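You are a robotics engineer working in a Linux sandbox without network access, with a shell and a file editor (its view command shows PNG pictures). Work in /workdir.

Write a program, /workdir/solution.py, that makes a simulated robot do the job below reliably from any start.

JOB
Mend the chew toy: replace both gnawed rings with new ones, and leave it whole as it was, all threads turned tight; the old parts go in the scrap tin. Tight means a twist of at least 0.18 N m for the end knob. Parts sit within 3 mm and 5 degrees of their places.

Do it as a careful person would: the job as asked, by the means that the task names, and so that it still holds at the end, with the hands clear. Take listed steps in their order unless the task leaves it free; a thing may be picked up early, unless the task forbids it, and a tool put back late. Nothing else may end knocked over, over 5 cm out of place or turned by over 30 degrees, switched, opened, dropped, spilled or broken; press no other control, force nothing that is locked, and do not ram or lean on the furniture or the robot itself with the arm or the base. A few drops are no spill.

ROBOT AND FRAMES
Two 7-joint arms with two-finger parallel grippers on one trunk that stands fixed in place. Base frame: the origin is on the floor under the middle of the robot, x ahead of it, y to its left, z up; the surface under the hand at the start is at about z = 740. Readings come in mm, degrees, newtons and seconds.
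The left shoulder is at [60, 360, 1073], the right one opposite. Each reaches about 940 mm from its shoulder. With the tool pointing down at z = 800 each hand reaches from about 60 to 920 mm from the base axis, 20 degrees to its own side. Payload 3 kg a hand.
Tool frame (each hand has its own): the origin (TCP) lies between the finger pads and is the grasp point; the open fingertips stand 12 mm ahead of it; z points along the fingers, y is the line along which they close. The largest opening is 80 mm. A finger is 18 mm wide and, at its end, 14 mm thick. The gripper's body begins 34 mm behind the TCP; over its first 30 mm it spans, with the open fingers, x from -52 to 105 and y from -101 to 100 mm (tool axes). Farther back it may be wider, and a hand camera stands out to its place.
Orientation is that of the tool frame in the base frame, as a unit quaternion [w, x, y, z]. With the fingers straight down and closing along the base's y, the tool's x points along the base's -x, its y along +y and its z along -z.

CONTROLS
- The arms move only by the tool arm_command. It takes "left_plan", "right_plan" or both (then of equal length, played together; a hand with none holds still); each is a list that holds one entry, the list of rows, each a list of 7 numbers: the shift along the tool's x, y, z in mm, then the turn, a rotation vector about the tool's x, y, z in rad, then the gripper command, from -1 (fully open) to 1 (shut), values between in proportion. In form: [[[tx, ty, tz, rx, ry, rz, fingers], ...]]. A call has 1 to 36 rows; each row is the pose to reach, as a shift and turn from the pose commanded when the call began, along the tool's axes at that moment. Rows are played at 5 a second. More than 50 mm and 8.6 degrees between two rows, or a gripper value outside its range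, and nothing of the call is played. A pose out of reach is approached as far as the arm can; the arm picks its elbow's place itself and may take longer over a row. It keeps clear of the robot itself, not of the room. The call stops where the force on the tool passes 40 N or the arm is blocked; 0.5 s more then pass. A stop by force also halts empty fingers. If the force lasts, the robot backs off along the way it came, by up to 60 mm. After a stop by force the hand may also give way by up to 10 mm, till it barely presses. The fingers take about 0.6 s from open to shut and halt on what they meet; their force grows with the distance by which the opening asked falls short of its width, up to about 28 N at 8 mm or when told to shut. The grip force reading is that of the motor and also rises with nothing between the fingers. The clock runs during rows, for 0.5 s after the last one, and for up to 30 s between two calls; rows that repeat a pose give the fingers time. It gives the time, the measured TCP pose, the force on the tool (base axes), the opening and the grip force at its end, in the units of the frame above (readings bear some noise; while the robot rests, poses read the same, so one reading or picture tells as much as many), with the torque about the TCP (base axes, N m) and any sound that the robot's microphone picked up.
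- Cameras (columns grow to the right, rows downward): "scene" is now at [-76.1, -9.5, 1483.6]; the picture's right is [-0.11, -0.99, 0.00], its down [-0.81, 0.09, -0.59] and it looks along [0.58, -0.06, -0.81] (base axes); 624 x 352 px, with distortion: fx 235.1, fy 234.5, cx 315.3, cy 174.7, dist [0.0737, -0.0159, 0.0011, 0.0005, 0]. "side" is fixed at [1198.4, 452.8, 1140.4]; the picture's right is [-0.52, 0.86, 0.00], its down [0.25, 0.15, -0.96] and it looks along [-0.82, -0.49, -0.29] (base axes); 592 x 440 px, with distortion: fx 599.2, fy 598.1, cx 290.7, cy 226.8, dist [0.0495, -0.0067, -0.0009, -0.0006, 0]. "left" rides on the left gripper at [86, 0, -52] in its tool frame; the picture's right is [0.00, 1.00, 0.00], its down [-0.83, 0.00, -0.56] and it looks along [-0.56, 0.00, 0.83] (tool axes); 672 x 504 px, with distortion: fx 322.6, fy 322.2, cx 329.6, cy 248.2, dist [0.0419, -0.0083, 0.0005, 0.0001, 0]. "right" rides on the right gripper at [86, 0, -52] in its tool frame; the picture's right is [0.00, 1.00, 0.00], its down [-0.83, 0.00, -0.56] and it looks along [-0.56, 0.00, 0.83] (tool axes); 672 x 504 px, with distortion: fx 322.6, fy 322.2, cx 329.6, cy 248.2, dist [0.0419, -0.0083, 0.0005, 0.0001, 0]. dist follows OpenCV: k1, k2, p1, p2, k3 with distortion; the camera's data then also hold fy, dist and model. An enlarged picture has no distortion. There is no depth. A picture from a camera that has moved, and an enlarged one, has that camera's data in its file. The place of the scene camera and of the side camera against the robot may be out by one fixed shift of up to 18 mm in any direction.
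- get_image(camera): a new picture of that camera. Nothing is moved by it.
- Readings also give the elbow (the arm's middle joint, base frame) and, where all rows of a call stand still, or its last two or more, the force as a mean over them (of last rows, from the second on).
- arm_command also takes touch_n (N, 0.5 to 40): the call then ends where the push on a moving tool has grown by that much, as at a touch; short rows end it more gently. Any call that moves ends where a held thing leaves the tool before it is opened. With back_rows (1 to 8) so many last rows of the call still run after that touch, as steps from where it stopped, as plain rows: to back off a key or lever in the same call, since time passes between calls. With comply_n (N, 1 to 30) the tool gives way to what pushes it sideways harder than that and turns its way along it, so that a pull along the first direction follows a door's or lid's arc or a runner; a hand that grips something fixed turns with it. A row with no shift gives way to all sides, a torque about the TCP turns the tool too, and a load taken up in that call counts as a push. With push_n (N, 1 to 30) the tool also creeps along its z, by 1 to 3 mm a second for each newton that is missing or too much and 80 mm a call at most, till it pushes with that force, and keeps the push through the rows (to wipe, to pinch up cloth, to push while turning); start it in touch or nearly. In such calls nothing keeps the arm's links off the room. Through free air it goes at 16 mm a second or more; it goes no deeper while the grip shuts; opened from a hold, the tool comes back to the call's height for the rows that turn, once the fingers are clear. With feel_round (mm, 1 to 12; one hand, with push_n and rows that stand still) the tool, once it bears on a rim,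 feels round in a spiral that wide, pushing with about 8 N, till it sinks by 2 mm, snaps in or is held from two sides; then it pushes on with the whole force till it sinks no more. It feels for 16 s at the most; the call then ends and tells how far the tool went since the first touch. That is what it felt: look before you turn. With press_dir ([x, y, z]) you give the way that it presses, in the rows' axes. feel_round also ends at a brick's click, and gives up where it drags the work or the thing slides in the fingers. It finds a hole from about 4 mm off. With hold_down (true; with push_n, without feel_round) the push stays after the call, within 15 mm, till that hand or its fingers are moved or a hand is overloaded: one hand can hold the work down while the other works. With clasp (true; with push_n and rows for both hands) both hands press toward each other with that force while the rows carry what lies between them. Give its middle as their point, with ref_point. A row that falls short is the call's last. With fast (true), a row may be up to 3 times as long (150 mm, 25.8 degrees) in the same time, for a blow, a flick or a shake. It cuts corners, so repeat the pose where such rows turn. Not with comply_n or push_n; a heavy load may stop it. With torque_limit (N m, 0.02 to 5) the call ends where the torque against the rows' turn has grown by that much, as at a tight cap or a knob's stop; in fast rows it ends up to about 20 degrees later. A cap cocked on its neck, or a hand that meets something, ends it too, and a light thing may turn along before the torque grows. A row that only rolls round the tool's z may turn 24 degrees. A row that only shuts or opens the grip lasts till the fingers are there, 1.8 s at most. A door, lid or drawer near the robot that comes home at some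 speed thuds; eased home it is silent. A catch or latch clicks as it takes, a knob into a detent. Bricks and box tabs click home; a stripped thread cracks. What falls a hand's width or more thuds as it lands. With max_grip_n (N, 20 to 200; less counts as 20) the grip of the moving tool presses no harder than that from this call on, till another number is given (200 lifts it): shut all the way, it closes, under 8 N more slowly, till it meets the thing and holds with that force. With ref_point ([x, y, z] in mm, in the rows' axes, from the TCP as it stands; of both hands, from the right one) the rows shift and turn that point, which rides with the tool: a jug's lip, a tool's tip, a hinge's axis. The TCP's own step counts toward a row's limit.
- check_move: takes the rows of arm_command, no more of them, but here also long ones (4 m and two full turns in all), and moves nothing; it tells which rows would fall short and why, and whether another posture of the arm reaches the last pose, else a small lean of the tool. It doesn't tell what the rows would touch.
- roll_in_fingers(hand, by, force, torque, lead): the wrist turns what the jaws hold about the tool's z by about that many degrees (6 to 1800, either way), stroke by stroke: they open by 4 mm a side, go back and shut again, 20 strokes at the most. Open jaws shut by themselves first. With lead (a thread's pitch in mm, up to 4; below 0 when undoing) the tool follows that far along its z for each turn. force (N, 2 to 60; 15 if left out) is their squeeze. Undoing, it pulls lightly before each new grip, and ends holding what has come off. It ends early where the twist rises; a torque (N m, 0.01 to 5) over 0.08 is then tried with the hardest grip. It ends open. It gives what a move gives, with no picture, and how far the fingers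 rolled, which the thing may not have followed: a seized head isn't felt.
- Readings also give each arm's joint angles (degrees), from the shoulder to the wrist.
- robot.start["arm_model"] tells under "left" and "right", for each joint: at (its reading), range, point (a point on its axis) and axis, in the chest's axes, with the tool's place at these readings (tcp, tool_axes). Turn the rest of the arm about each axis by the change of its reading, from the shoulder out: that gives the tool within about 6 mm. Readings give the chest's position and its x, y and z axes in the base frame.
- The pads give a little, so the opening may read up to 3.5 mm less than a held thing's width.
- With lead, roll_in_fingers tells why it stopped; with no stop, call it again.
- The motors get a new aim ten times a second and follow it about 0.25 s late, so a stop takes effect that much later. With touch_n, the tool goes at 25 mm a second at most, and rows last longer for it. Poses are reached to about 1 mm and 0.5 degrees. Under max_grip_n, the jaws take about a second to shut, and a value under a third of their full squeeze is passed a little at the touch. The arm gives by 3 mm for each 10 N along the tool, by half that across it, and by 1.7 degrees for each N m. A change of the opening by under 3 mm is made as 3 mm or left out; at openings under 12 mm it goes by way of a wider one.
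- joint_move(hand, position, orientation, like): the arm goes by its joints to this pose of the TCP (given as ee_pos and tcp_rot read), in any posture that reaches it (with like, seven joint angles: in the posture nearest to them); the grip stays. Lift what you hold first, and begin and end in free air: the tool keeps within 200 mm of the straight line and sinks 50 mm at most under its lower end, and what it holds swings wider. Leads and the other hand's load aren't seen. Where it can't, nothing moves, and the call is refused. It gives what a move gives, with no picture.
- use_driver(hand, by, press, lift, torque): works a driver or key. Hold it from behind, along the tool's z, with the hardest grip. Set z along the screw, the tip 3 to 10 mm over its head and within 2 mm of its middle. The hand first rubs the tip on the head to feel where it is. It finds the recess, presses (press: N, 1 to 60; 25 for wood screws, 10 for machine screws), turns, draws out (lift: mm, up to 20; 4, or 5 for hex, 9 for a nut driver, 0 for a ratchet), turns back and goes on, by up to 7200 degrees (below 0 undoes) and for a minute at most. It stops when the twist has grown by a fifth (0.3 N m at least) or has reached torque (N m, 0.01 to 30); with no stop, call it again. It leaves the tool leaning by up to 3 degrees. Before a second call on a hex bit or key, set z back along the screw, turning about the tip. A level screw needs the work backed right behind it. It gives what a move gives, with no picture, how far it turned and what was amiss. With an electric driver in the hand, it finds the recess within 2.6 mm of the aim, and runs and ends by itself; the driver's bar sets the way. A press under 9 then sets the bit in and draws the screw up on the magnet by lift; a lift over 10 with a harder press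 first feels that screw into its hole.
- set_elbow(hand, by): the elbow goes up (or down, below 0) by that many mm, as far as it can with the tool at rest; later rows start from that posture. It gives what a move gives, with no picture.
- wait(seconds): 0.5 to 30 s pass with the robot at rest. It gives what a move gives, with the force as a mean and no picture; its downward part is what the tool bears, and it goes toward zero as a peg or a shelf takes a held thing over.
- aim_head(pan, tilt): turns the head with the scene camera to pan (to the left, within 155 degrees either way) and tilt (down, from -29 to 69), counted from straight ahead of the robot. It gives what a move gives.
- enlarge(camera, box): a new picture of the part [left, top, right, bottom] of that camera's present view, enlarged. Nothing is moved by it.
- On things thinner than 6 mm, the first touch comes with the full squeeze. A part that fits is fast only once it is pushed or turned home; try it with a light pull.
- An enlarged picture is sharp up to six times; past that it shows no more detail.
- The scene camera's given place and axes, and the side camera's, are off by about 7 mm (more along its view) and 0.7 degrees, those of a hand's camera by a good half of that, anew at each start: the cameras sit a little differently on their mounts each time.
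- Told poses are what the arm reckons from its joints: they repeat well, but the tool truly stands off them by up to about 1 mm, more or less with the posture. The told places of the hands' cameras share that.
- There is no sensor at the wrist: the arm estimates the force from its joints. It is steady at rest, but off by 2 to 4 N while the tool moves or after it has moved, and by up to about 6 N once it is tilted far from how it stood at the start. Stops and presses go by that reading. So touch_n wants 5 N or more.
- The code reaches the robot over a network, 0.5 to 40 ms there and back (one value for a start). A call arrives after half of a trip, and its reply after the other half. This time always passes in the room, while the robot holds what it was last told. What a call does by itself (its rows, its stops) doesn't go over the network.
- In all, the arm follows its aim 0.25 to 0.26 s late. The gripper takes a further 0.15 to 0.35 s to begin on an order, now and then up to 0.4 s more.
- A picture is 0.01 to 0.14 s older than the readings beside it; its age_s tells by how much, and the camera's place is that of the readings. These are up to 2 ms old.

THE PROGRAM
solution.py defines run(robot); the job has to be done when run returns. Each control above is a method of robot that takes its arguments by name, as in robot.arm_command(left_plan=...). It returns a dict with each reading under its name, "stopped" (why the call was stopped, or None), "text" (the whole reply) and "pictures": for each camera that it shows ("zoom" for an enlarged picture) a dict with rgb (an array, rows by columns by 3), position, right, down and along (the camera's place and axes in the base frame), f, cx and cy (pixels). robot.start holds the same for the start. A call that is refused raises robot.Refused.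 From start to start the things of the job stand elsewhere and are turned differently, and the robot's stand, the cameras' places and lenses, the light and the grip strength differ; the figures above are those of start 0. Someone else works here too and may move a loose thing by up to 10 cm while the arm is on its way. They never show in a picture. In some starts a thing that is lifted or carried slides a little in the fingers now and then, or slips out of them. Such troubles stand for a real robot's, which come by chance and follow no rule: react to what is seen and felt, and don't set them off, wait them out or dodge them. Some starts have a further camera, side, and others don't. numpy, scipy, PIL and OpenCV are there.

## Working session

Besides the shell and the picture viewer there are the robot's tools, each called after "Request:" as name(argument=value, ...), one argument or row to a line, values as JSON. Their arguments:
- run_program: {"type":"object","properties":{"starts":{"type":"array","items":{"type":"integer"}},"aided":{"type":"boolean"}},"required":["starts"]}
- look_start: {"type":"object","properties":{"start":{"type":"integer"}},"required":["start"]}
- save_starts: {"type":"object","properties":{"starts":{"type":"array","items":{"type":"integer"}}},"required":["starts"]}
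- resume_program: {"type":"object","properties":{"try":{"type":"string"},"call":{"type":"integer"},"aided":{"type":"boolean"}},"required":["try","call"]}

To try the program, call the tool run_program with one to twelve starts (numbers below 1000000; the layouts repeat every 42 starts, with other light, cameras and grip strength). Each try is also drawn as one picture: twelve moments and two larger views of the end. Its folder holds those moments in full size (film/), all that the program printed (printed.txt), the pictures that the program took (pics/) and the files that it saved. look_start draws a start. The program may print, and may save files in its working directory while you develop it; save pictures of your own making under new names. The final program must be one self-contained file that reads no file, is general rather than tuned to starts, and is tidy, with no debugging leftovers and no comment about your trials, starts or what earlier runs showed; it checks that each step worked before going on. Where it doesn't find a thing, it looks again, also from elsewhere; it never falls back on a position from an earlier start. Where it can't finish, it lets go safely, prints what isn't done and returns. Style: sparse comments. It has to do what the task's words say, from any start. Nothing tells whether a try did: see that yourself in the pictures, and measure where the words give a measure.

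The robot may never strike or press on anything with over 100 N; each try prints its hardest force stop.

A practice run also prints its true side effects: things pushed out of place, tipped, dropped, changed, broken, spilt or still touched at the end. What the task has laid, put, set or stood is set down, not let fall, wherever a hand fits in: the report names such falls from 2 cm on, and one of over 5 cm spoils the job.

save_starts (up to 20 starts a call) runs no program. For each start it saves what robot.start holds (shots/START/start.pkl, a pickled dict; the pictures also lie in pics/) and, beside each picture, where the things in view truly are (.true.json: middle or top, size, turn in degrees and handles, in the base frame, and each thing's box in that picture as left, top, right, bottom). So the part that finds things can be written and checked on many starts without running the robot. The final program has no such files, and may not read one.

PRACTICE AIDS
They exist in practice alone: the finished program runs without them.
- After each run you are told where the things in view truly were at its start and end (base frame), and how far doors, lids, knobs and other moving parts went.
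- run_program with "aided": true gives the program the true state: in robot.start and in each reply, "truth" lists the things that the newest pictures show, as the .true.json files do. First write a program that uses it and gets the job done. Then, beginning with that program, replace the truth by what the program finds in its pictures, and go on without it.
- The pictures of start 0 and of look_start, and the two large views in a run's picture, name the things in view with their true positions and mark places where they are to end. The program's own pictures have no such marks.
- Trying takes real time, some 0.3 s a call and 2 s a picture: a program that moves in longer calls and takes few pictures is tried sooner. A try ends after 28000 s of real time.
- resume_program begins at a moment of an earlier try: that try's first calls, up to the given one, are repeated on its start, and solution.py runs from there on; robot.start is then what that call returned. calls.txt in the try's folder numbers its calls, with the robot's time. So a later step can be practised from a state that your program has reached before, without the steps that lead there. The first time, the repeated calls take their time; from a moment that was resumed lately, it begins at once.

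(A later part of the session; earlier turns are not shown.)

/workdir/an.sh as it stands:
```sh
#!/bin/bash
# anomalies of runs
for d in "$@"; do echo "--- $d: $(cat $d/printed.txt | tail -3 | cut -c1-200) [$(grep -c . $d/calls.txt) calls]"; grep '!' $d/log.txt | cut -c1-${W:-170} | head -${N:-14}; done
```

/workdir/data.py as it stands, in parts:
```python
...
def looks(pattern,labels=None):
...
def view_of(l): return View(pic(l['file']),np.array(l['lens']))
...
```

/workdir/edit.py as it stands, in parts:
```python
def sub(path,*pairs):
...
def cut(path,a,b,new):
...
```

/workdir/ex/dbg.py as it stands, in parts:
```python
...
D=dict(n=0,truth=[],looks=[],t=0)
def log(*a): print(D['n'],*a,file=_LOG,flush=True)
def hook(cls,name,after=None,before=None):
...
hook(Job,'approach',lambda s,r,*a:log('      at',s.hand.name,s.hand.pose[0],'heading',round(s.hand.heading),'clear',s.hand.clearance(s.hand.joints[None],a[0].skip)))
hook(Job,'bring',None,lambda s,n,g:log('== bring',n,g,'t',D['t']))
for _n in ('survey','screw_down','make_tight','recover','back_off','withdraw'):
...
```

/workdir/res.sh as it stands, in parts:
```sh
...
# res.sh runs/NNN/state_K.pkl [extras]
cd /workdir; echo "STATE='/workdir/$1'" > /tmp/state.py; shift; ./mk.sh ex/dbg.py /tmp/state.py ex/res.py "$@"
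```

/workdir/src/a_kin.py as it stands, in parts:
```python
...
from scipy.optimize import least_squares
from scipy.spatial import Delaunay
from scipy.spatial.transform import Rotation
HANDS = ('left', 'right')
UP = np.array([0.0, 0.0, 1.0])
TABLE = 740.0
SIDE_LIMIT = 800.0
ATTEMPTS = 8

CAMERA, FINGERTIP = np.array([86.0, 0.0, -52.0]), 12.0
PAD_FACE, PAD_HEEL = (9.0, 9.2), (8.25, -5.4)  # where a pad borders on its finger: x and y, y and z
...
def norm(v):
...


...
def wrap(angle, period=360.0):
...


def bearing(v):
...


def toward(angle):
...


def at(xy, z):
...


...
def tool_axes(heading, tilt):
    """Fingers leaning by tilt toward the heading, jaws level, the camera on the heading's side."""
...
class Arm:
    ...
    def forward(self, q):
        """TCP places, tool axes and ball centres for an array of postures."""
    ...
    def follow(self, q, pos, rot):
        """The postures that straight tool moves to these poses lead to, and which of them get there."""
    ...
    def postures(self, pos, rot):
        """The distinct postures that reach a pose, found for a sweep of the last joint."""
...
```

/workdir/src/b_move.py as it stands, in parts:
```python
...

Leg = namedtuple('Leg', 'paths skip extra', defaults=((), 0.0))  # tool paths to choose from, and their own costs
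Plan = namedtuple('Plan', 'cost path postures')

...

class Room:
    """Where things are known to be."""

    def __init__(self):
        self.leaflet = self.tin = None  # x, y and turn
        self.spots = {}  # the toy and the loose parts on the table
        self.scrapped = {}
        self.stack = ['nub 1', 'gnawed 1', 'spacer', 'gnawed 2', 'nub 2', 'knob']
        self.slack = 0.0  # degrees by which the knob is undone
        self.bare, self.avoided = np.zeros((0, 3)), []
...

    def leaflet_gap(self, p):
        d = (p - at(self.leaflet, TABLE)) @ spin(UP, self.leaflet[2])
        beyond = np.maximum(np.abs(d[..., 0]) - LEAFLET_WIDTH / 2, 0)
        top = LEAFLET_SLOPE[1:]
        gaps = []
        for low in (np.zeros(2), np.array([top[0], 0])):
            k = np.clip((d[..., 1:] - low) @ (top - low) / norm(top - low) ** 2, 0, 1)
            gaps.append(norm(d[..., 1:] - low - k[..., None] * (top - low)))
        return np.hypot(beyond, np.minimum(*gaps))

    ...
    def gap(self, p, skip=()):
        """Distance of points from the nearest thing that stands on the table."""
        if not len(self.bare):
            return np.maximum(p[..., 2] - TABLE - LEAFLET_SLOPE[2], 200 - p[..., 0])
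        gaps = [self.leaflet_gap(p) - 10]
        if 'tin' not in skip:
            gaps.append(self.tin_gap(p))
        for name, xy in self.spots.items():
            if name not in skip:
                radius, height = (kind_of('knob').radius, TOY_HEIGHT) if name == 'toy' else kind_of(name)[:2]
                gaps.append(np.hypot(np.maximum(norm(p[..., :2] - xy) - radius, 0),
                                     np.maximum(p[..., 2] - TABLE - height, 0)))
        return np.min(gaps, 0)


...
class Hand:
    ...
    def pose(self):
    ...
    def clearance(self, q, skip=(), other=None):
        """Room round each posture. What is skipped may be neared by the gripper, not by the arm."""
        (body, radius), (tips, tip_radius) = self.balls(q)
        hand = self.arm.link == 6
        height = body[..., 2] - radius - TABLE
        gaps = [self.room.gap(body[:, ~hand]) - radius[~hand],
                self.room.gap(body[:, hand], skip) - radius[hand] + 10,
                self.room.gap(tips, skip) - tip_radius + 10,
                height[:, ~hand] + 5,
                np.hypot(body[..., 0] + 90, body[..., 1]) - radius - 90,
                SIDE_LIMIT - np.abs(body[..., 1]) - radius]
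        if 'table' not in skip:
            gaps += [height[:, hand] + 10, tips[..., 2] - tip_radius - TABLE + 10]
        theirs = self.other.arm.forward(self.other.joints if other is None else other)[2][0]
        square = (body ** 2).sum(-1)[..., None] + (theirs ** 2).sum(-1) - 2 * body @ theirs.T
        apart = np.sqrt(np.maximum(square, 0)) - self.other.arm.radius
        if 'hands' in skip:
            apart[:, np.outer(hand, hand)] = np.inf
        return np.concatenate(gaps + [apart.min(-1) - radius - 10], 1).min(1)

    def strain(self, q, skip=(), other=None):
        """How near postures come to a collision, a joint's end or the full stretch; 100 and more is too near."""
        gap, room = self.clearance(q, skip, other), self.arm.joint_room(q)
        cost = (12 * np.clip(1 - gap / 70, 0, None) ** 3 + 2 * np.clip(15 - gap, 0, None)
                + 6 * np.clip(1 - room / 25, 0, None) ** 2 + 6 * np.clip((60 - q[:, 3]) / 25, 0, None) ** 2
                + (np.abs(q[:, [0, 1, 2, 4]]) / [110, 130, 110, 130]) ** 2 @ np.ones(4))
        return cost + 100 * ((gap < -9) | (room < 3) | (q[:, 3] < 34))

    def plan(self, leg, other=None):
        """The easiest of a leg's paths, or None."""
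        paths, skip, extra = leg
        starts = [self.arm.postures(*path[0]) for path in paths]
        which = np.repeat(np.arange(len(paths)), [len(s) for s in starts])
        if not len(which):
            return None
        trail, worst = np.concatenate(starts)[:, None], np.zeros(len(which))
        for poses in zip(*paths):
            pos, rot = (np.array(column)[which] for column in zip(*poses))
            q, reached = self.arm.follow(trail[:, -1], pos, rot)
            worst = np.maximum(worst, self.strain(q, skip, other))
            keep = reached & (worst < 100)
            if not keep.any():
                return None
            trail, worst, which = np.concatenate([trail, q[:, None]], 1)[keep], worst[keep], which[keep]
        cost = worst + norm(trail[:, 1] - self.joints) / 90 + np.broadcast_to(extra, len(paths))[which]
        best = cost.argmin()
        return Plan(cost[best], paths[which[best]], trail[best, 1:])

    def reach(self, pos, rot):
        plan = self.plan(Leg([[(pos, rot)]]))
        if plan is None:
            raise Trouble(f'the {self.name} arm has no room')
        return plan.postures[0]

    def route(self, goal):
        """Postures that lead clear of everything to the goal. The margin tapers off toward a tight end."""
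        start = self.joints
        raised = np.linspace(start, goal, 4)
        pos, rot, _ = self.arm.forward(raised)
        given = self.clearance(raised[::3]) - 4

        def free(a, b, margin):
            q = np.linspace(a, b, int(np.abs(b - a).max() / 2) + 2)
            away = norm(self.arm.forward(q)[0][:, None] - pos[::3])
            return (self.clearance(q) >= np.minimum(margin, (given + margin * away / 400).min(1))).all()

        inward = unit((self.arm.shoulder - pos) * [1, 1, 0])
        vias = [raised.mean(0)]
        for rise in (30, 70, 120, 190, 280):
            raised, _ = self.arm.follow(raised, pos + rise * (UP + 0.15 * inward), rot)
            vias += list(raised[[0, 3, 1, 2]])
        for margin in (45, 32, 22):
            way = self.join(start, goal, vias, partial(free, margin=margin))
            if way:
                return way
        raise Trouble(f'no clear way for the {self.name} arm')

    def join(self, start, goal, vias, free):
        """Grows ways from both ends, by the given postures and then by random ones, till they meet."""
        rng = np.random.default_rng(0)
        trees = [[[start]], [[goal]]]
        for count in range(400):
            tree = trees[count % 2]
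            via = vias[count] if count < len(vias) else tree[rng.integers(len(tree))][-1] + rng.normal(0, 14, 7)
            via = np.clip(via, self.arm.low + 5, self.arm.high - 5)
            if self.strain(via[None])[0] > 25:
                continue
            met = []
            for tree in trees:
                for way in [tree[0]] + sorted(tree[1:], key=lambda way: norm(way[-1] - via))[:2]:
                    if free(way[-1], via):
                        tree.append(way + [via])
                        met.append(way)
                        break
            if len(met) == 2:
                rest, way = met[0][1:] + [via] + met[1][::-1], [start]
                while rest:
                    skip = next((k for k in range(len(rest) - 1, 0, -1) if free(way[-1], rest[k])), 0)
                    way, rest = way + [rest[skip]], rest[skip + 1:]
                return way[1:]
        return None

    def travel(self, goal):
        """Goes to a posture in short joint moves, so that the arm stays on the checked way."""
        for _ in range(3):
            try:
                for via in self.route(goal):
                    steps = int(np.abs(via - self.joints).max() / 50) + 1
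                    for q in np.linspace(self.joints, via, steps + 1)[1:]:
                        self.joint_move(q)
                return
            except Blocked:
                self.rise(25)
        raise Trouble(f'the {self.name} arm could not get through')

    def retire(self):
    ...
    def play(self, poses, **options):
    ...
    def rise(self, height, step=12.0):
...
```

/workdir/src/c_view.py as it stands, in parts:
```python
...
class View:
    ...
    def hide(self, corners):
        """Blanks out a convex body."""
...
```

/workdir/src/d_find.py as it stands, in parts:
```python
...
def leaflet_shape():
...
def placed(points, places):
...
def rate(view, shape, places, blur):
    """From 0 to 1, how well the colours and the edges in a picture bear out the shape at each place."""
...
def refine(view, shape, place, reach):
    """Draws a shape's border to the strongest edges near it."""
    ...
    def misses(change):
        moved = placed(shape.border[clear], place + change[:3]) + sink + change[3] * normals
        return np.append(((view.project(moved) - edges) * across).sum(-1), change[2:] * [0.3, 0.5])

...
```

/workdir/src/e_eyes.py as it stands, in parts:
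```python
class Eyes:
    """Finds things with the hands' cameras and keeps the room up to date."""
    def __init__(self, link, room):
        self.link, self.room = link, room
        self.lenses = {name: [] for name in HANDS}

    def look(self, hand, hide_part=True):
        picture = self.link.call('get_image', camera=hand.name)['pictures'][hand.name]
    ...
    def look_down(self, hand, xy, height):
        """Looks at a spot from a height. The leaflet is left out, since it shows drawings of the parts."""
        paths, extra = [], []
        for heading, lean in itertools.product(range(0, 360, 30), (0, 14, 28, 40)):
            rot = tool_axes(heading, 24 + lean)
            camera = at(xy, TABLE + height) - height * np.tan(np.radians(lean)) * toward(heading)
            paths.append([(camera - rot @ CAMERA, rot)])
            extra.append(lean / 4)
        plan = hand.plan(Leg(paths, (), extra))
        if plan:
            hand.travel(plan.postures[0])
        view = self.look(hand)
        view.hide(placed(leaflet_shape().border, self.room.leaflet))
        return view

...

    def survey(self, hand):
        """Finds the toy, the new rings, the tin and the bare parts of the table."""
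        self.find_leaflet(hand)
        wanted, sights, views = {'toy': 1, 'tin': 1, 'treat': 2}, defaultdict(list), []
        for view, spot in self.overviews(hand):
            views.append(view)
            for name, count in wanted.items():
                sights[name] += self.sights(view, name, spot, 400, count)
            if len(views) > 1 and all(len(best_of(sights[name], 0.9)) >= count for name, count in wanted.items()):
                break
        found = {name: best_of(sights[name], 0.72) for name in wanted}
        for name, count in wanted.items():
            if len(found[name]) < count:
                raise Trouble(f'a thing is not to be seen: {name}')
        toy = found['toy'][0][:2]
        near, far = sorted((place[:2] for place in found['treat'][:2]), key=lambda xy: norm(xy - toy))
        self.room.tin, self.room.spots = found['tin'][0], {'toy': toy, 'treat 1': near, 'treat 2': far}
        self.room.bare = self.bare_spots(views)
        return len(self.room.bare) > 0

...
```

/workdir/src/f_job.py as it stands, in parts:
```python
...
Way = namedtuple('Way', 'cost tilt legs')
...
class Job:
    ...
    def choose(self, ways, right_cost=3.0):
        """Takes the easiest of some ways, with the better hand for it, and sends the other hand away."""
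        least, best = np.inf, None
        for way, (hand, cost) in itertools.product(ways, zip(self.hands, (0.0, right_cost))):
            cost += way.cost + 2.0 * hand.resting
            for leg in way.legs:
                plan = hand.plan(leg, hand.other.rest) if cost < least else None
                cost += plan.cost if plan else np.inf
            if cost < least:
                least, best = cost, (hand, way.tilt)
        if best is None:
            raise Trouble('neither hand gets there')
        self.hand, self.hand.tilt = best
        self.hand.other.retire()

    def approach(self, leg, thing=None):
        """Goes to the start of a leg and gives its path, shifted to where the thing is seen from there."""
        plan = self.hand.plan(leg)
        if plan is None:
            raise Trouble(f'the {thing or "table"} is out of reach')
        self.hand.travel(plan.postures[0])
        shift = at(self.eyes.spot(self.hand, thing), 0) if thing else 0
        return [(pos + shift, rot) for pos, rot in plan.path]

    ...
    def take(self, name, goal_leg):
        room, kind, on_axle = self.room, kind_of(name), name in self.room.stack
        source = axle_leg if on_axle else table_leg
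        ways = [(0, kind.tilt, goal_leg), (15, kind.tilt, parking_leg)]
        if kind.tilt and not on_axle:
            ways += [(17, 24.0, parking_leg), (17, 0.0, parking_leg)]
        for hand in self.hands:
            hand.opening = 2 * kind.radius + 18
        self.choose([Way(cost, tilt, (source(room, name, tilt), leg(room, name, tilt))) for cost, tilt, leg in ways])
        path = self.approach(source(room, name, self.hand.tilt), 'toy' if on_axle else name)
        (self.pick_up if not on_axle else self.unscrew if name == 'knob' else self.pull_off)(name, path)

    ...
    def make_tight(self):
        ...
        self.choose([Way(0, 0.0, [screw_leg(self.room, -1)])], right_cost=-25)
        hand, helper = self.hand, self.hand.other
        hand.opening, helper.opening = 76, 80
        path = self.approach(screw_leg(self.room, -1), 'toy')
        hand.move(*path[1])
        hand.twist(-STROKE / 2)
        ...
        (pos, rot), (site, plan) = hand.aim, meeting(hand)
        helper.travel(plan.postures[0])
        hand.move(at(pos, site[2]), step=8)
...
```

```bash
cd /workdir && python3 - <<'E'
from edit import *
sub('src/a_kin.py',("import Delaunay","import Delaunay, KDTree"))
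sub('src/b_move.py',
("'cost path postures'","'cost path posture'"),
("self.leaflet_gap(p) - 10]","self.leaflet_gap(p) - 5]"),
("skip) - radius[hand] + 10,","skip) - radius[hand] + 6,"),("skip) - tip_radius + 10,","skip) - tip_radius + 6,"),
("2 * np.clip(15 - gap, 0, None)","1.5 * np.clip(16 - gap, 0, None)"),
("return plan.postures[0]","return plan.posture"),
("[apart.min(-1) - radius - 10]","[0.7 * (apart.min(-1) - radius) - 12]"),
('''class Room:
''','''def carry_way(start, goal, turn, bend, height, count):
    """Tool poses on a way that bends aside and keeps to a height between its ends."""
    k, line = np.arange(1, count + 1) / count, goal[0] - start[0]
    pos = start[0] + np.outer(k, line) + np.outer(bend * np.sin(np.pi * k), toward(bearing(line) + 90))
    knots = np.minimum(np.array([0, 25, 85]) / (norm(line[:2]) + 1), [0, 0.15, 0.49])
    pos[:, 2] = np.interp(k, np.append(knots, 1 - knots[::-1]), np.repeat([start[0][2], height, goal[0][2]], 2))
    tilts = np.degrees(np.arcsin([start[1][2, 0], goal[1][2, 0]]))
    return pos, tool_axes(bearing(start[1][:, 0]) + k * turn, np.interp(k, [0, 1], tilts))


class Room:
'''),
('''    def leaflet_gap(self, p):''','''    def hazard(self, p):
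        """How badly a part would land if it fell from these points."""
        edge = KDTree(self.bare[:, :2]).query(p[..., :2])[0]
        return np.clip((45 - self.gap(p * [1, 1, 0] + TABLE * UP)) / 20, 0, 1) + np.clip(edge / 20, 0, 3)

    def leaflet_gap(self, p):'''))
cut('src/b_move.py','    def plan(self, leg','    def reach(','''    def trace(self, q, pos, rot, skip, other=None):
        """Follows a row of poses from each posture; gives the last postures and the worst strain on each way."""
        q, worst = q.copy(), np.zeros(len(q))
        for k in range(pos.shape[1]):
            live = worst < 100
            if live.any():
                q[live], reached = self.arm.follow(q[live], pos[live, k], rot[live, k])
                worst[live] = np.maximum(worst[live], self.strain(q[live], skip, other) + 100 * ~reached)
        return q, np.where(worst < 100, worst, np.inf)

    def plan(self, leg, other=None, near=None):
        """The easiest of a leg's paths and the posture to begin it in, or None."""
        starts = [self.arm.postures(*path[0]) for path in leg.paths]
        which = np.repeat(np.arange(len(starts)), [len(s) for s in starts])
        if not len(which):
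            return None
        q, (pos, rot, extra) = np.concatenate(starts), leg.arrays(which)
        cost = self.trace(q, pos, rot, leg.skip, other)[1] + extra
        cost += norm(q - self.joints) / 90 if near is None else norm(q - near) / 30
        best = cost.argmin()
        return Plan(cost[best], leg.paths[which[best]], q[best]) if np.isfinite(cost[best]) else None

    def carry(self, leg, limit):
        """Takes the held part level, low and round other things to one of a leg's paths, and gives that path."""
        choices = []
        for index, path in enumerate(leg.paths):
            turns = wrap(bearing(path[0][1][:, 0]) - self.heading) + np.array([0, 360, -360])
            choices += itertools.product([index], turns[np.abs(turns) < (200 if self.tilt else 330)],
                                         (0, 50, -50, 110, -110), TABLE + np.array([50, 95, 160]))
        pos, rot = map(np.array, zip(*(carry_way(self.aim, leg.paths[k][0], *how, 16) for k, *how in choices)))
        which, turns = np.array(choices).T[:2]
        pace = np.maximum(norm(np.gradient(pos, axis=1)) / 22, np.abs(turns)[:, None] / 16 / 7)
        *path, extra = leg.arrays(which.astype(int))
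        cost = extra + (pace * (self.room.hazard(pos) + (pos[..., 2] - TABLE) / 600)).sum(1)
        for batch in np.array_split(cost.argsort(), 8):
            if cost[batch[0]] > limit:
                break
            q, worst = self.trace(np.tile(self.joints, (len(batch), 1)), pos[batch], rot[batch], ('table',))
            cost[batch] += np.maximum(worst, self.trace(q, path[0][batch], path[1][batch], leg.skip)[1])
            limit = min(limit, cost[batch].min())
        best = cost.argmin()
        if cost[best] > limit:
            return None
        index, *how = choices[best]
        self.play(list(zip(*carry_way(self.aim, leg.paths[index][0], *how, int(16 * pace[best].max()) + 1))))
        return leg.paths[index]

''')
sub('src/b_move.py',("""Leg = namedtuple('Leg', 'paths skip extra', defaults=((), 0.0))  # tool paths to choose from, and their own costs
""",'''class Leg(namedtuple('Leg', 'paths skip extra', defaults=((), 0.0))):
    """Tool paths to choose from, the things that they may come near, and their own costs."""

    def arrays(self, which):
        pos, rot = (np.array([[pose[k] for pose in path] for path in self.paths]) for k in (0, 1))
        return pos[which], rot[which], np.broadcast_to(self.extra, len(pos))[which]


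'''),
("def route(self, goal):","def route(self, goal, barred):"),
("""            away = norm(self.arm.forward(q)""","""            if any(norm(q - posture).min() < 20 for posture in barred):
                return False
            away = norm(self.arm.forward(q)"""),
("""        given = self.clearance(raised[::3]) - 4
""","""        given = self.clearance(raised[::3]) - 4
        barred = [posture for posture in barred if norm(raised[::3] - posture).min() > 22]
"""),
("partial(free, margin=margin))","partial(free, margin=margin))"),
("        rng = np.random.default_rng(0)\n        trees","        trees"),("rng.integers","RANDOM.integers"),("rng.normal","RANDOM.normal"),
("""        for _ in range(3):
            try:
                for via in self.route(goal):""","""        barred = []
        for _ in range(5):
            try:
                for via in self.route(goal, barred):"""),
("""            except Blocked:
                self.rise(25)""","""            except Blocked:
                barred += [q, (q + self.joints) / 2]
                self.rise(25)"""),
("""            via = vias[count] if count < len(vias) else tree[RANDOM.integers(len(tree))][-1] + RANDOM.normal(0, 14, 7)
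""","""            via = vias[count] if count < len(vias) else RANDOM.normal(tree[RANDOM.integers(len(tree))][-1], 14)
"""))
sub('src/a_kin.py',("ATTEMPTS = 8\n","ATTEMPTS = 8\nRANDOM = np.random.default_rng(0)\n"))
sub('src/e_eyes.py',("hand.travel(plan.postures[0])","hand.travel(plan.posture)"),
("""        view.hide(placed(leaflet_shape().border, self.room.leaflet))
""","""        if not len(self.room.bare):
            self.adjust_leaflet(view)
        view.hide(placed(leaflet_shape().border, self.room.leaflet))
"""),
("""    def survey(self, hand):""","""    def adjust_leaflet(self, view):
        \"\"\"A view from above tells the leaflet's place better than one from afar.\"\"\"
        shape, place = leaflet_shape(), self.room.leaflet
        for reach in (22, 7):
            place = refine(view, shape, place, reach)
        old, new = rate(view, shape, np.array([self.room.leaflet, place]), 3)
        if new > max(old, self.leaflet_score):
            self.room.leaflet, self.leaflet_score = place, new

    def survey(self, hand):"""),
("""        self.lenses = {name: [] for name in HANDS}
""","""        self.lenses = {name: [] for name in HANDS}
        self.leaflet_score = 0.0
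"""))
sub('src/d_find.py',("change[2:] * [0.3, 0.5])","change * [0.03, 0.03, 0.3, 0.5])"))
sub('src/f_job.py',("helper.travel(plan.postures[0])","helper.travel(plan.posture)"),
('''            cost += way.cost + 2.0 * hand.resting
            for leg in way.legs:
                plan = hand.plan(leg, hand.other.rest) if cost < least else None
                cost += plan.cost if plan else np.inf
            if cost < least:
                least, best = cost, (hand, way.tilt)
''','''            cost, postures = cost + way.cost + 2.0 * hand.resting, [None]
            for leg in way.legs[::-1]:
                plan = hand.plan(leg, hand.other.rest, postures[-1]) if cost < least else None
                cost += plan.cost if plan else np.inf
                postures.append(plan and plan.posture)
            if cost < least:
                least, best = cost, (hand, way.tilt, postures[-2])
'''),
('''        self.hand, self.hand.tilt = best
        self.hand.other.retire()
''','''        self.hand, self.hand.tilt, later = best
        self.hand.other.retire()
        return later
'''),
('''Takes the easiest of some ways, with the better hand for it, and sends the other hand away."""''','''Takes the easiest way and hand, and sends the other hand off; gives the posture for the second leg."""'''),
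('''    def approach(self, leg, thing=None):''','''    def approach(self, leg, thing=None, near=None):'''),
('''        plan = self.hand.plan(leg)
        if plan is None:''','''        plan = self.hand.plan(leg, near=near)
        if plan is None:'''),
('''        self.hand.travel(plan.postures[0])
''','''        path = self.hand.part and self.hand.carry(leg, plan.cost + 30)
        if not path:
            self.hand.travel(plan.posture)
'''),
("for pos, rot in plan.path]","for pos, rot in path or plan.path]"),
("""            ways += [(17, 24.0, parking_leg), (17, 0.0, parking_leg)]""","""            ways += [(18, tilt, parking_leg) for tilt in (24.0, 0.0, 52.0)]"""),
("""        self.choose([Way(cost, tilt, (source(room, name, tilt), leg(room, name, tilt))) for cost, tilt, leg in ways])
        path = self.approach(source(room, name, self.hand.tilt), 'toy' if on_axle else name)
""","""        later = self.choose([Way(cost, tilt, (source(room, name, tilt), leg(room, name, tilt)))
                             for cost, tilt, leg in ways])
        path = self.approach(source(room, name, self.hand.tilt), 'toy' if on_axle else name, later)
"""))
sub('ex/dbg.py',("hook(Job,'bring',","""_cw=carry_way
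def carry_way(a,b,turn,bend,height,count):
    D['way']=(turn,bend,height,count); D['poses']=_cw(a,b,turn,bend,height,count); return D['poses']
def _carried(s,r,leg,limit):
    if not r: return log('!  no carry',s.part,round(limit))
    q,w=s.trace(D['q0'][None],D['poses'][0][None],D['poses'][1][None],('table',)); e=np.abs(q[0]-s.joints).max()
    log('!  carried' if e>20 else '      carried',np.array(D['way']),'hazard',s.room.hazard(D['poses'][0]).sum().round(1),'strain',w,'off',round(e),s.joints)
hook(Hand,'carry',_carried,lambda s,*a:D.update(q0=s.joints))
hook(Eyes,'adjust_leaflet',lambda s,r,v:log('   adjusted',s.room.leaflet,round(s.leaflet_score,2),[at(t['centre']+96.5*toward(t['yaw']-90),wrap(t['yaw']+180)) for t in D['truth'] if t['name']=='leaflet']))
hook(Job,'bring',"""))
E
./mk.sh ex/dbg.py; python3 - <<'E'
exec(open('/workdir/data.py').read())
for d in sorted(glob.glob('runs/03[123]*')):
    t=[t for t in json.load(open(d+'/looks.json'))[0]['truth'] if t['name']=='leaflet'][0]
    l=[x for x in open(d+'/log.txt') if ' leaflet ' in x][0]; f=np.array(l.split('[')[1].split(']')[0].split(),float)
    true=at(t['centre']+96.5*toward(t['yaw']-90),wrap(t['yaw']+180))
    E_=Eyes(None,Room()); E_.room.leaflet=f; out=[(f-true).round(1)]
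    for l in looks(d,('look_down',)):
        if l['n']<25: E_.adjust_leaflet(view_of(l)); out+=[(E_.room.leaflet-true).round(1),round(E_.leaflet_score,2)]
    print(d,*out)
E
```

```text
runs/031_start5 [-2.5 -3.9 -0.5] [ 4.2 -2.8 -0.1] 0.36 [ 4.2 -2.8 -0.1] 0.36 [ 4.2 -2.8 -0.1] 0.36 [ 4.2 -2.8 -0.1] 0.36 [-2.3 -5.4 -1.1] 0.41
runs/032_start4 [ 5.1 15.1 -1.2] [ 6.7  1.2 -0.9] 0.41 [ 6.7  1.2 -0.9] 0.41
runs/032_start5 [ 1.3 -2.  -0.8] [ 3.1 -1.6 -0. ] 0.38 [ 3.1 -1.6 -0. ] 0.38
runs/032_start7 [ 3.  -0.5  0.1] [ 7.4 -2.4 -0.2] 0.38 [ 7.2 -0.1 -0.3] 0.39
runs/033_start13 [ 1.2 -3.2  0. ] [ 2.9 -3.4  0.4] 0.56 [ 2.9 -3.4  0.4] 0.56
runs/033_start19 [ 3.5  6.1 -1.1] [ 6.1  1.4 -0.6] 0.46 [ 6.1  1.4 -0.6] 0.46
runs/033_start2 [ 2.1 -2.  -0.8] [ 2.1 -2.  -0.8] 0.0 [ 2.1 -2.  -0.8] 0.0
runs/033_start3 [ -2.7 -10.   -0.6] [ 1.7 -2.6  0.1] 0.45 [ 1.7 -2.6  0.1] 0.45
runs/033_start36 [ 0.6 -4.8  0.6] [ 0.6 -4.8  0.6] 0.0 [ 5.  -3.9  0.1] 0.38
runs/033_start6 [ 1.9 -5.8 -0.3] [ 4.  -5.8 -0.4] 0.42 [ 4.  -5.8 -0.4] 0.42
```

Request:
run_program(
  starts=[2,36,19],
  aided=true,
)

```text
start 2: the program ran to its end; ended at 640 s after 454 calls; force stops 0; side effects: none; picture: runs/041_start2/film.png
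truly, at the start (base frame, mm): chew toy axle middle [666.0, -34.0, 797.0], turned -173.0 degrees; nub ring middle [666.0, -34.0, 777.0], turned -173.0 degrees; new treat ring middle [694.0, 110.0, 747.0], turned 116.0 degrees; spacer ring middle [666.0, -34.0, 805.0], turned -173.0 degrees; new treat ring middle [884.0, -85.0, 747.0], turned -1.0 degrees; nub ring middle [666.0, -34.0, 833.0], turned -173.0 degrees; end knob middle [666.0, -34.0, 855.0], turned -173.0 degrees; gnawed ring middle [666.0, -34.0, 791.0], turned -173.0 degrees; gnawed ring middle [666.0, -34.0, 819.0], turned -173.0 degrees; scrap top [416.0, 79.0, 744.0], turned 165.0 degrees; leaflet middle [483.0, -229.0, 873.0], turned 169.0 degrees; scrap tin middle [416.0, 79.0, 751.0], turned 165.0 degrees; folded teal t-shirt middle [824.0, -428.0, 771.0], turned -13.0 degrees
truly, at the end (base frame, mm): chew toy axle middle [670.0, -34.0, 797.0], turned -158.0 degrees; nub ring middle [670.0, -34.0, 777.0], turned -158.0 degrees; new treat ring middle [669.0, -34.0, 791.0], turned 100.0 degrees; spacer ring middle [669.0, -34.0, 805.0], turned -158.0 degrees; new treat ring middle [670.0, -34.0, 819.0], turned 71.0 degrees; nub ring middle [669.0, -34.0, 833.0], turned -169.0 degrees; end knob middle [670.0, -34.0, 855.0], turned 62.0 degrees; gnawed ring middle [420.0, 108.0, 751.0], turned -146.0 degrees; gnawed ring middle [414.0, 49.0, 751.0], turned 164.0 degrees; scrap top [416.0, 79.0, 744.0], turned 165.0 degrees; leaflet middle [481.0, -232.0, 873.0], turned 169.0 degrees
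The chew toy is mended.

start 36: the program ran to its end; ended at 659 s after 481 calls; force stops 0; side effects: none; picture: runs/041_start36/film.png
truly, at the start (base frame, mm): chew toy axle middle [637.0, 145.0, 797.0], turned -88.0 degrees; nub ring middle [637.0, 145.0, 777.0], turned -88.0 degrees; new treat ring middle [682.0, 39.0, 747.0], turned -172.0 degrees; spacer ring middle [637.0, 145.0, 805.0], turned -88.0 degrees; new treat ring middle [746.0, 86.0, 747.0], turned -137.0 degrees; nub ring middle [637.0, 145.0, 833.0], turned -88.0 degrees; end knob middle [637.0, 145.0, 855.0], turned -88.0 degrees; gnawed ring middle [637.0, 145.0, 791.0], turned -88.0 degrees; gnawed ring middle [637.0, 145.0, 819.0], turned -88.0 degrees; scrap top [389.0, 103.0, 744.0], turned -171.0 degrees; leaflet middle [572.0, -143.0, 873.0], turned -175.0 degrees; scrap tin middle [389.0, 103.0, 751.0], turned -171.0 degrees
truly, at the end (base frame, mm): chew toy axle middle [638.0, 143.0, 797.0], turned -79.0 degrees; nub ring middle [639.0, 143.0, 777.0], turned -79.0 degrees; new treat ring middle [639.0, 143.0, 791.0], turned 141.0 degrees; spacer ring middle [639.0, 143.0, 805.0], turned -70.0 degrees; new treat ring middle [639.0, 143.0, 819.0], turned -97.0 degrees; nub ring middle [639.0, 143.0, 833.0], turned -71.0 degrees; end knob middle [638.0, 143.0, 855.0], turned 175.0 degrees; gnawed ring middle [393.0, 75.0, 751.0], turned -49.0 degrees; gnawed ring middle [385.0, 131.0, 751.0], turned -104.0 degrees; scrap top [389.0, 103.0, 744.0], turned -171.0 degrees
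The chew toy is mended.

start 19: the program ran to its end; ended at 661 s after 485 calls; force stops 0; side effects: none; picture: runs/041_start19/film.png
truly, at the start (base frame, mm): chew toy axle middle [769.0, 138.0, 797.0], turned -143.0 degrees; nub ring middle [769.0, 138.0, 777.0], turned -143.0 degrees; new treat ring middle [841.0, 205.0, 747.0], turned 134.0 degrees; spacer ring middle [769.0, 138.0, 805.0], turned -143.0 degrees; new treat ring middle [535.0, -90.0, 747.0], turned 6.0 degrees; nub ring middle [769.0, 138.0, 833.0], turned -143.0 degrees; end knob middle [769.0, 138.0, 855.0], turned -143.0 degrees; gnawed ring middle [769.0, 138.0, 791.0], turned -143.0 degrees; gnawed ring middle [769.0, 138.0, 819.0], turned -143.0 degrees; scrap top [646.0, 67.0, 744.0], turned -152.0 degrees; leaflet middle [725.0, -306.0, 873.0], turned -150.0 degrees; scrap tin middle [646.0, 67.0, 751.0], turned -152.0 degrees
truly, at the end (base frame, mm): chew toy axle middle [769.0, 139.0, 797.0], turned -131.0 degrees; nub ring middle [769.0, 139.0, 777.0], turned -132.0 degrees; new treat ring middle [769.0, 139.0, 791.0], turned 131.0 degrees; spacer ring middle [769.0, 139.0, 805.0], turned -124.0 degrees; new treat ring middle [769.0, 139.0, 819.0], turned -28.0 degrees; nub ring middle [769.0, 139.0, 833.0], turned 148.0 degrees; end knob middle [769.0, 139.0, 855.0], turned -56.0 degrees; gnawed ring middle [660.0, 41.0, 751.0], turned -144.0 degrees; gnawed ring middle [632.0, 93.0, 751.0], turned -101.0 degrees; scrap top [646.0, 67.0, 744.0], turned -152.0 degrees
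The chew toy is mended.
```

```bash
cd /workdir && W=260 N=16 ./an.sh runs/041*; grep -h carried runs/041*/log.txt | cut -c1-150
```

```text
--- runs/041_start19: The chew toy is mended. [485 calls]
230 !  moved chew toy axle [770.0, 139.0, 797.0] [772.0, 141.0, 797.0] arm_command ['bring', 'thread', 'lower', 'move']
230 !  # arm_command | stopped in row 5 (left hand): the force on the tool changed by as much as was asked; the commanded pose now lies on the row's line, as far along as the tool got | []
280 !  moved chew toy axle [771.0, 142.0, 797.0] [769.0, 140.0, 797.0] arm_command ['bring', 'thread', 'lower', 'move']
306 !  no carry nub 2 31
--- runs/041_start2: The chew toy is mended. [454 calls]
200 !  slide gnawed 1 arm_command [ 4.   0.1 -9.2  0. ] [  1.7   0.4 -10.6  12. ]
255 !  moved leaflet [483.0, -229.0, 873.0] [483.0, -230.0, 873.0] arm_command ['take', 'pick_up', 'settle', 'move']
255 !  near leaflet right 1.7 ball 7 link 2
255 !  # arm_command | None | ['the right forearm leant on something, up to 15 N']
256 !  moved leaflet [483.0, -230.0, 873.0] [483.0, -231.0, 874.0] arm_command ['take', 'pick_up', 'settle', 'move']
256 !  near leaflet right 1.5 ball 7 link 2
256 !  # arm_command | None | ['the right forearm leant on something, up to 18 N']
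257 !  moved leaflet [483.0, -231.0, 874.0] [482.0, -231.0, 874.0] arm_command ['take', 'pick_up', 'settle', 'move']
257 !  near leaflet right 2.0 ball 7 link 2
257 !  # arm_command | None | ['the right forearm leant on something, up to 17 N']
258 !  moved leaflet [482.0, -231.0, 874.0] [482.0, -232.0, 875.0] arm_command ['take', 'pick_up', 'close_on', 'grip']
258 !  near leaflet right 2.2 ball 7 link 2
258 !  # arm_command | None | ['the right forearm leant on something, up to 18 N']
259 !  moved leaflet [482.0, -232.0, 875.0] [481.0, -232.0, 873.0] arm_command ['bring', 'take', 'pick_up', 'move']
259 !  # arm_command | None | ['the right forearm leant on something, up to 13 N']
265 !  moved chew toy axle [668.0, -31.0, 797.0] [669.0, -34.0, 797.0] arm_command ['bring', 'thread', 'lower', 'move']
--- runs/041_start36: The chew toy is mended. [481 calls]
266 !  slide spacer arm_command [ 3.5 -0.  -7.9  0. ] [ 3.   0.  -7.5  4. ]
275 !  near leaflet left 11.9 ball 19 link 6
277 !  near leaflet left 11.7 ball 19 link 6
278 !  near leaflet left 11.7 ball 19 link 6
129       carried [-18.1  50.  900.   16. ] hazard 7.3 strain [13.2] off 1 [ 47.3  61.4 -25.1  66.6  26.   57.5  79.8]
149       carried [-79.7 -50.  835.   19. ] hazard 16.3 strain [8.7] off 1 [ 17.1  42.6   9.7 100.3  33.9  71.3  35.4]
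167       carried [ 17.4   0.  835.   10. ] hazard 11.3 strain [3.3] off 0 [ 44.7  61.5  -5.8  59.  -22.7  83.9 -44.4]
186       carried [-30.2   0.  835.    9. ] hazard 6.1 strain [5.1] off 2 [ 46.9  61.8 -17.5  71.6 -48.6  40.5 -73.5]
205       carried [-26.2   0.  835.   10. ] hazard 11.8 strain [4.6] off 8 [ -24.1   40.5   36.8  116.3 -142.3   -3.7  -83.1]
226       carried [-20.1   0.  835.    8. ] hazard 3.5 strain [11.6] off 1 [-22.4  59.6  38.5  73.   16.6  63.1  73.1]
233       carried [  9.8 -50.  835.   17. ] hazard 16.7 strain [12.6] off 1 [-30.1  50.8  56.  127.3  41.3  11.   58.9]
252       carried [ 20.3   0.  835.   15. ] hazard 15.3 strain [12.] off 2 [ -1.2  34.3  21.1 105.9 105.1   8.9  50.2]
274       carried [ 39.7   0.  835.    9. ] hazard 3.3 strain [19.2] off 1 [ 51.3  46.1 -27.5  90.9 -40.2  46.8 -69. ]
292       carried [-19.7   0.  835.   17. ] hazard 14.4 strain [11.7] off 1 [ 42.8  39.7 -17.8  97.8 -56.8  41.1 -65.4]
326       carried [-34. -50. 900.  24.] hazard 10.8 strain [12.2] off 1 [ 26.1  53.  -18.6  63.8  16.4  65.5  43.9]
132       carried [ 24.1  50.  900.   16. ] hazard 7.7 strain [14.] off 0 [ 56.8  36.7 -31.4 115.9  32.2  36.1  93.5]
150       carried [ 19.9  50.  835.   10. ] hazard 7.1 strain [3.3] off 0 [ 7.  60.8 13.2 71.3 50.  48.6 68.1]
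167       carried [-33.9 -50.  835.   15. ] hazard 7.7 strain [2.8] off 2 [ -0.9  23.7  18.  129.1  32.6  50.6  37. ]
184       carried [-20.3   0.  835.   12. ] hazard 7.1 strain [4.5] off 0 [ -7.9  37.2  15.5 112.   39.2  61.   37.5]
200       carried [  18. -110.  835.   23.] hazard 12.5 strain [2.4] off 1 [ -6.5   8.5  30.  154.3  93.2  26.3  31.5]
218       carried [-20.   0. 835.   8.] hazard 2.3 strain [11.5] off 0 [ 6.8 52.7 16.3 73.3 35.9 71.  61.1]
236       carried [ 19.9  50.  835.   12. ] hazard 2.7 strain [19.] off 0 [ 2.6 41.5 21.1 95.5 47.6 48.3 64.1]
260       carried [ 69.9   0.  835.   12. ] hazard 3.0 strain [12.2] off 1 [ 46.8  53.9 -47.6  86.9  82.8  89.7  46.4]
282       carried [-29.9 -50.  835.   10. ] hazard 3.1 strain [19.] off 0 [ 7.8 52.7 14.7 72.7 37.2 71.5 61. ]
304       carried [ 67.9 110.  835.   17. ] hazard 4.5 strain [7.] off 1 [33.  43.  -5.  79.5  3.8 57.5 75. ]
136       carried [ 42.1  50.  900.   16. ] hazard 7.3 strain [14.] off 0 [ 63.3  23.9 -39.9 141.8  38.8  24.5 109.7]
155       carried [ -9.9 -50.  835.    9. ] hazard 1.5 strain [3.2] off 0 [-2.3 42.5  0.6 99.3 41.1 73.1 33.4]
171       carried [-30.7 -50.  835.   14. ] hazard 9.6 strain [3.2] off 0 [  1.8  11.6  13.  148.2  57.5  40.7  32.7]
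190       carried [ -9.9  50.  835.   10. ] hazard 2.1 strain [4.8] off 0 [ 35.9  30.   10.1 124.3 -83.4  51.2 -34.7]
207       carried [ 24.3  50.  900.   18. ] hazard 12.8 strain [3.5] off 0 [ 32.9  35.1  15.6 106.5 -19.4  76.   -6.1]
225       carried [ -9.9  50.  790.   12. ] hazard 5.5 strain [6.8] off 0 [  7.7  25.3  26.2 133.5 -25.2  25.9 -65.1]
242       carried [-29.9   0.  835.    9. ] hazard 10.0 strain [11.5] off 0 [ 33.2  36.    5.1  98.8 -50.8  73.3 -44.1]
260       carried [ 19.9   0.  835.    8. ] hazard 2.8 strain [19.1] off 0 [ 30.   26.8   6.6 115.1 -65.7  57.9 -47.1]
280       carried [ 40.   0. 835.   8.] hazard 3.2 strain [11.6] off 1 [ 29.4  53.8   9.3  66.5 -38.2  99.3 -35.1]
301       carried [ 19.8  50.  835.    9. ] hazard 2.1 strain [18.9] off 0 [ -4.4  26.5  10.1 116.4  59.7  52.3  49.4]
319       carried [ 75.9 110.  835.   17. ] hazard 5.1 strain [11.2] off 1 [ 36.2  21.8 -20.3 116.6  11.3  43.3 104.7]
```

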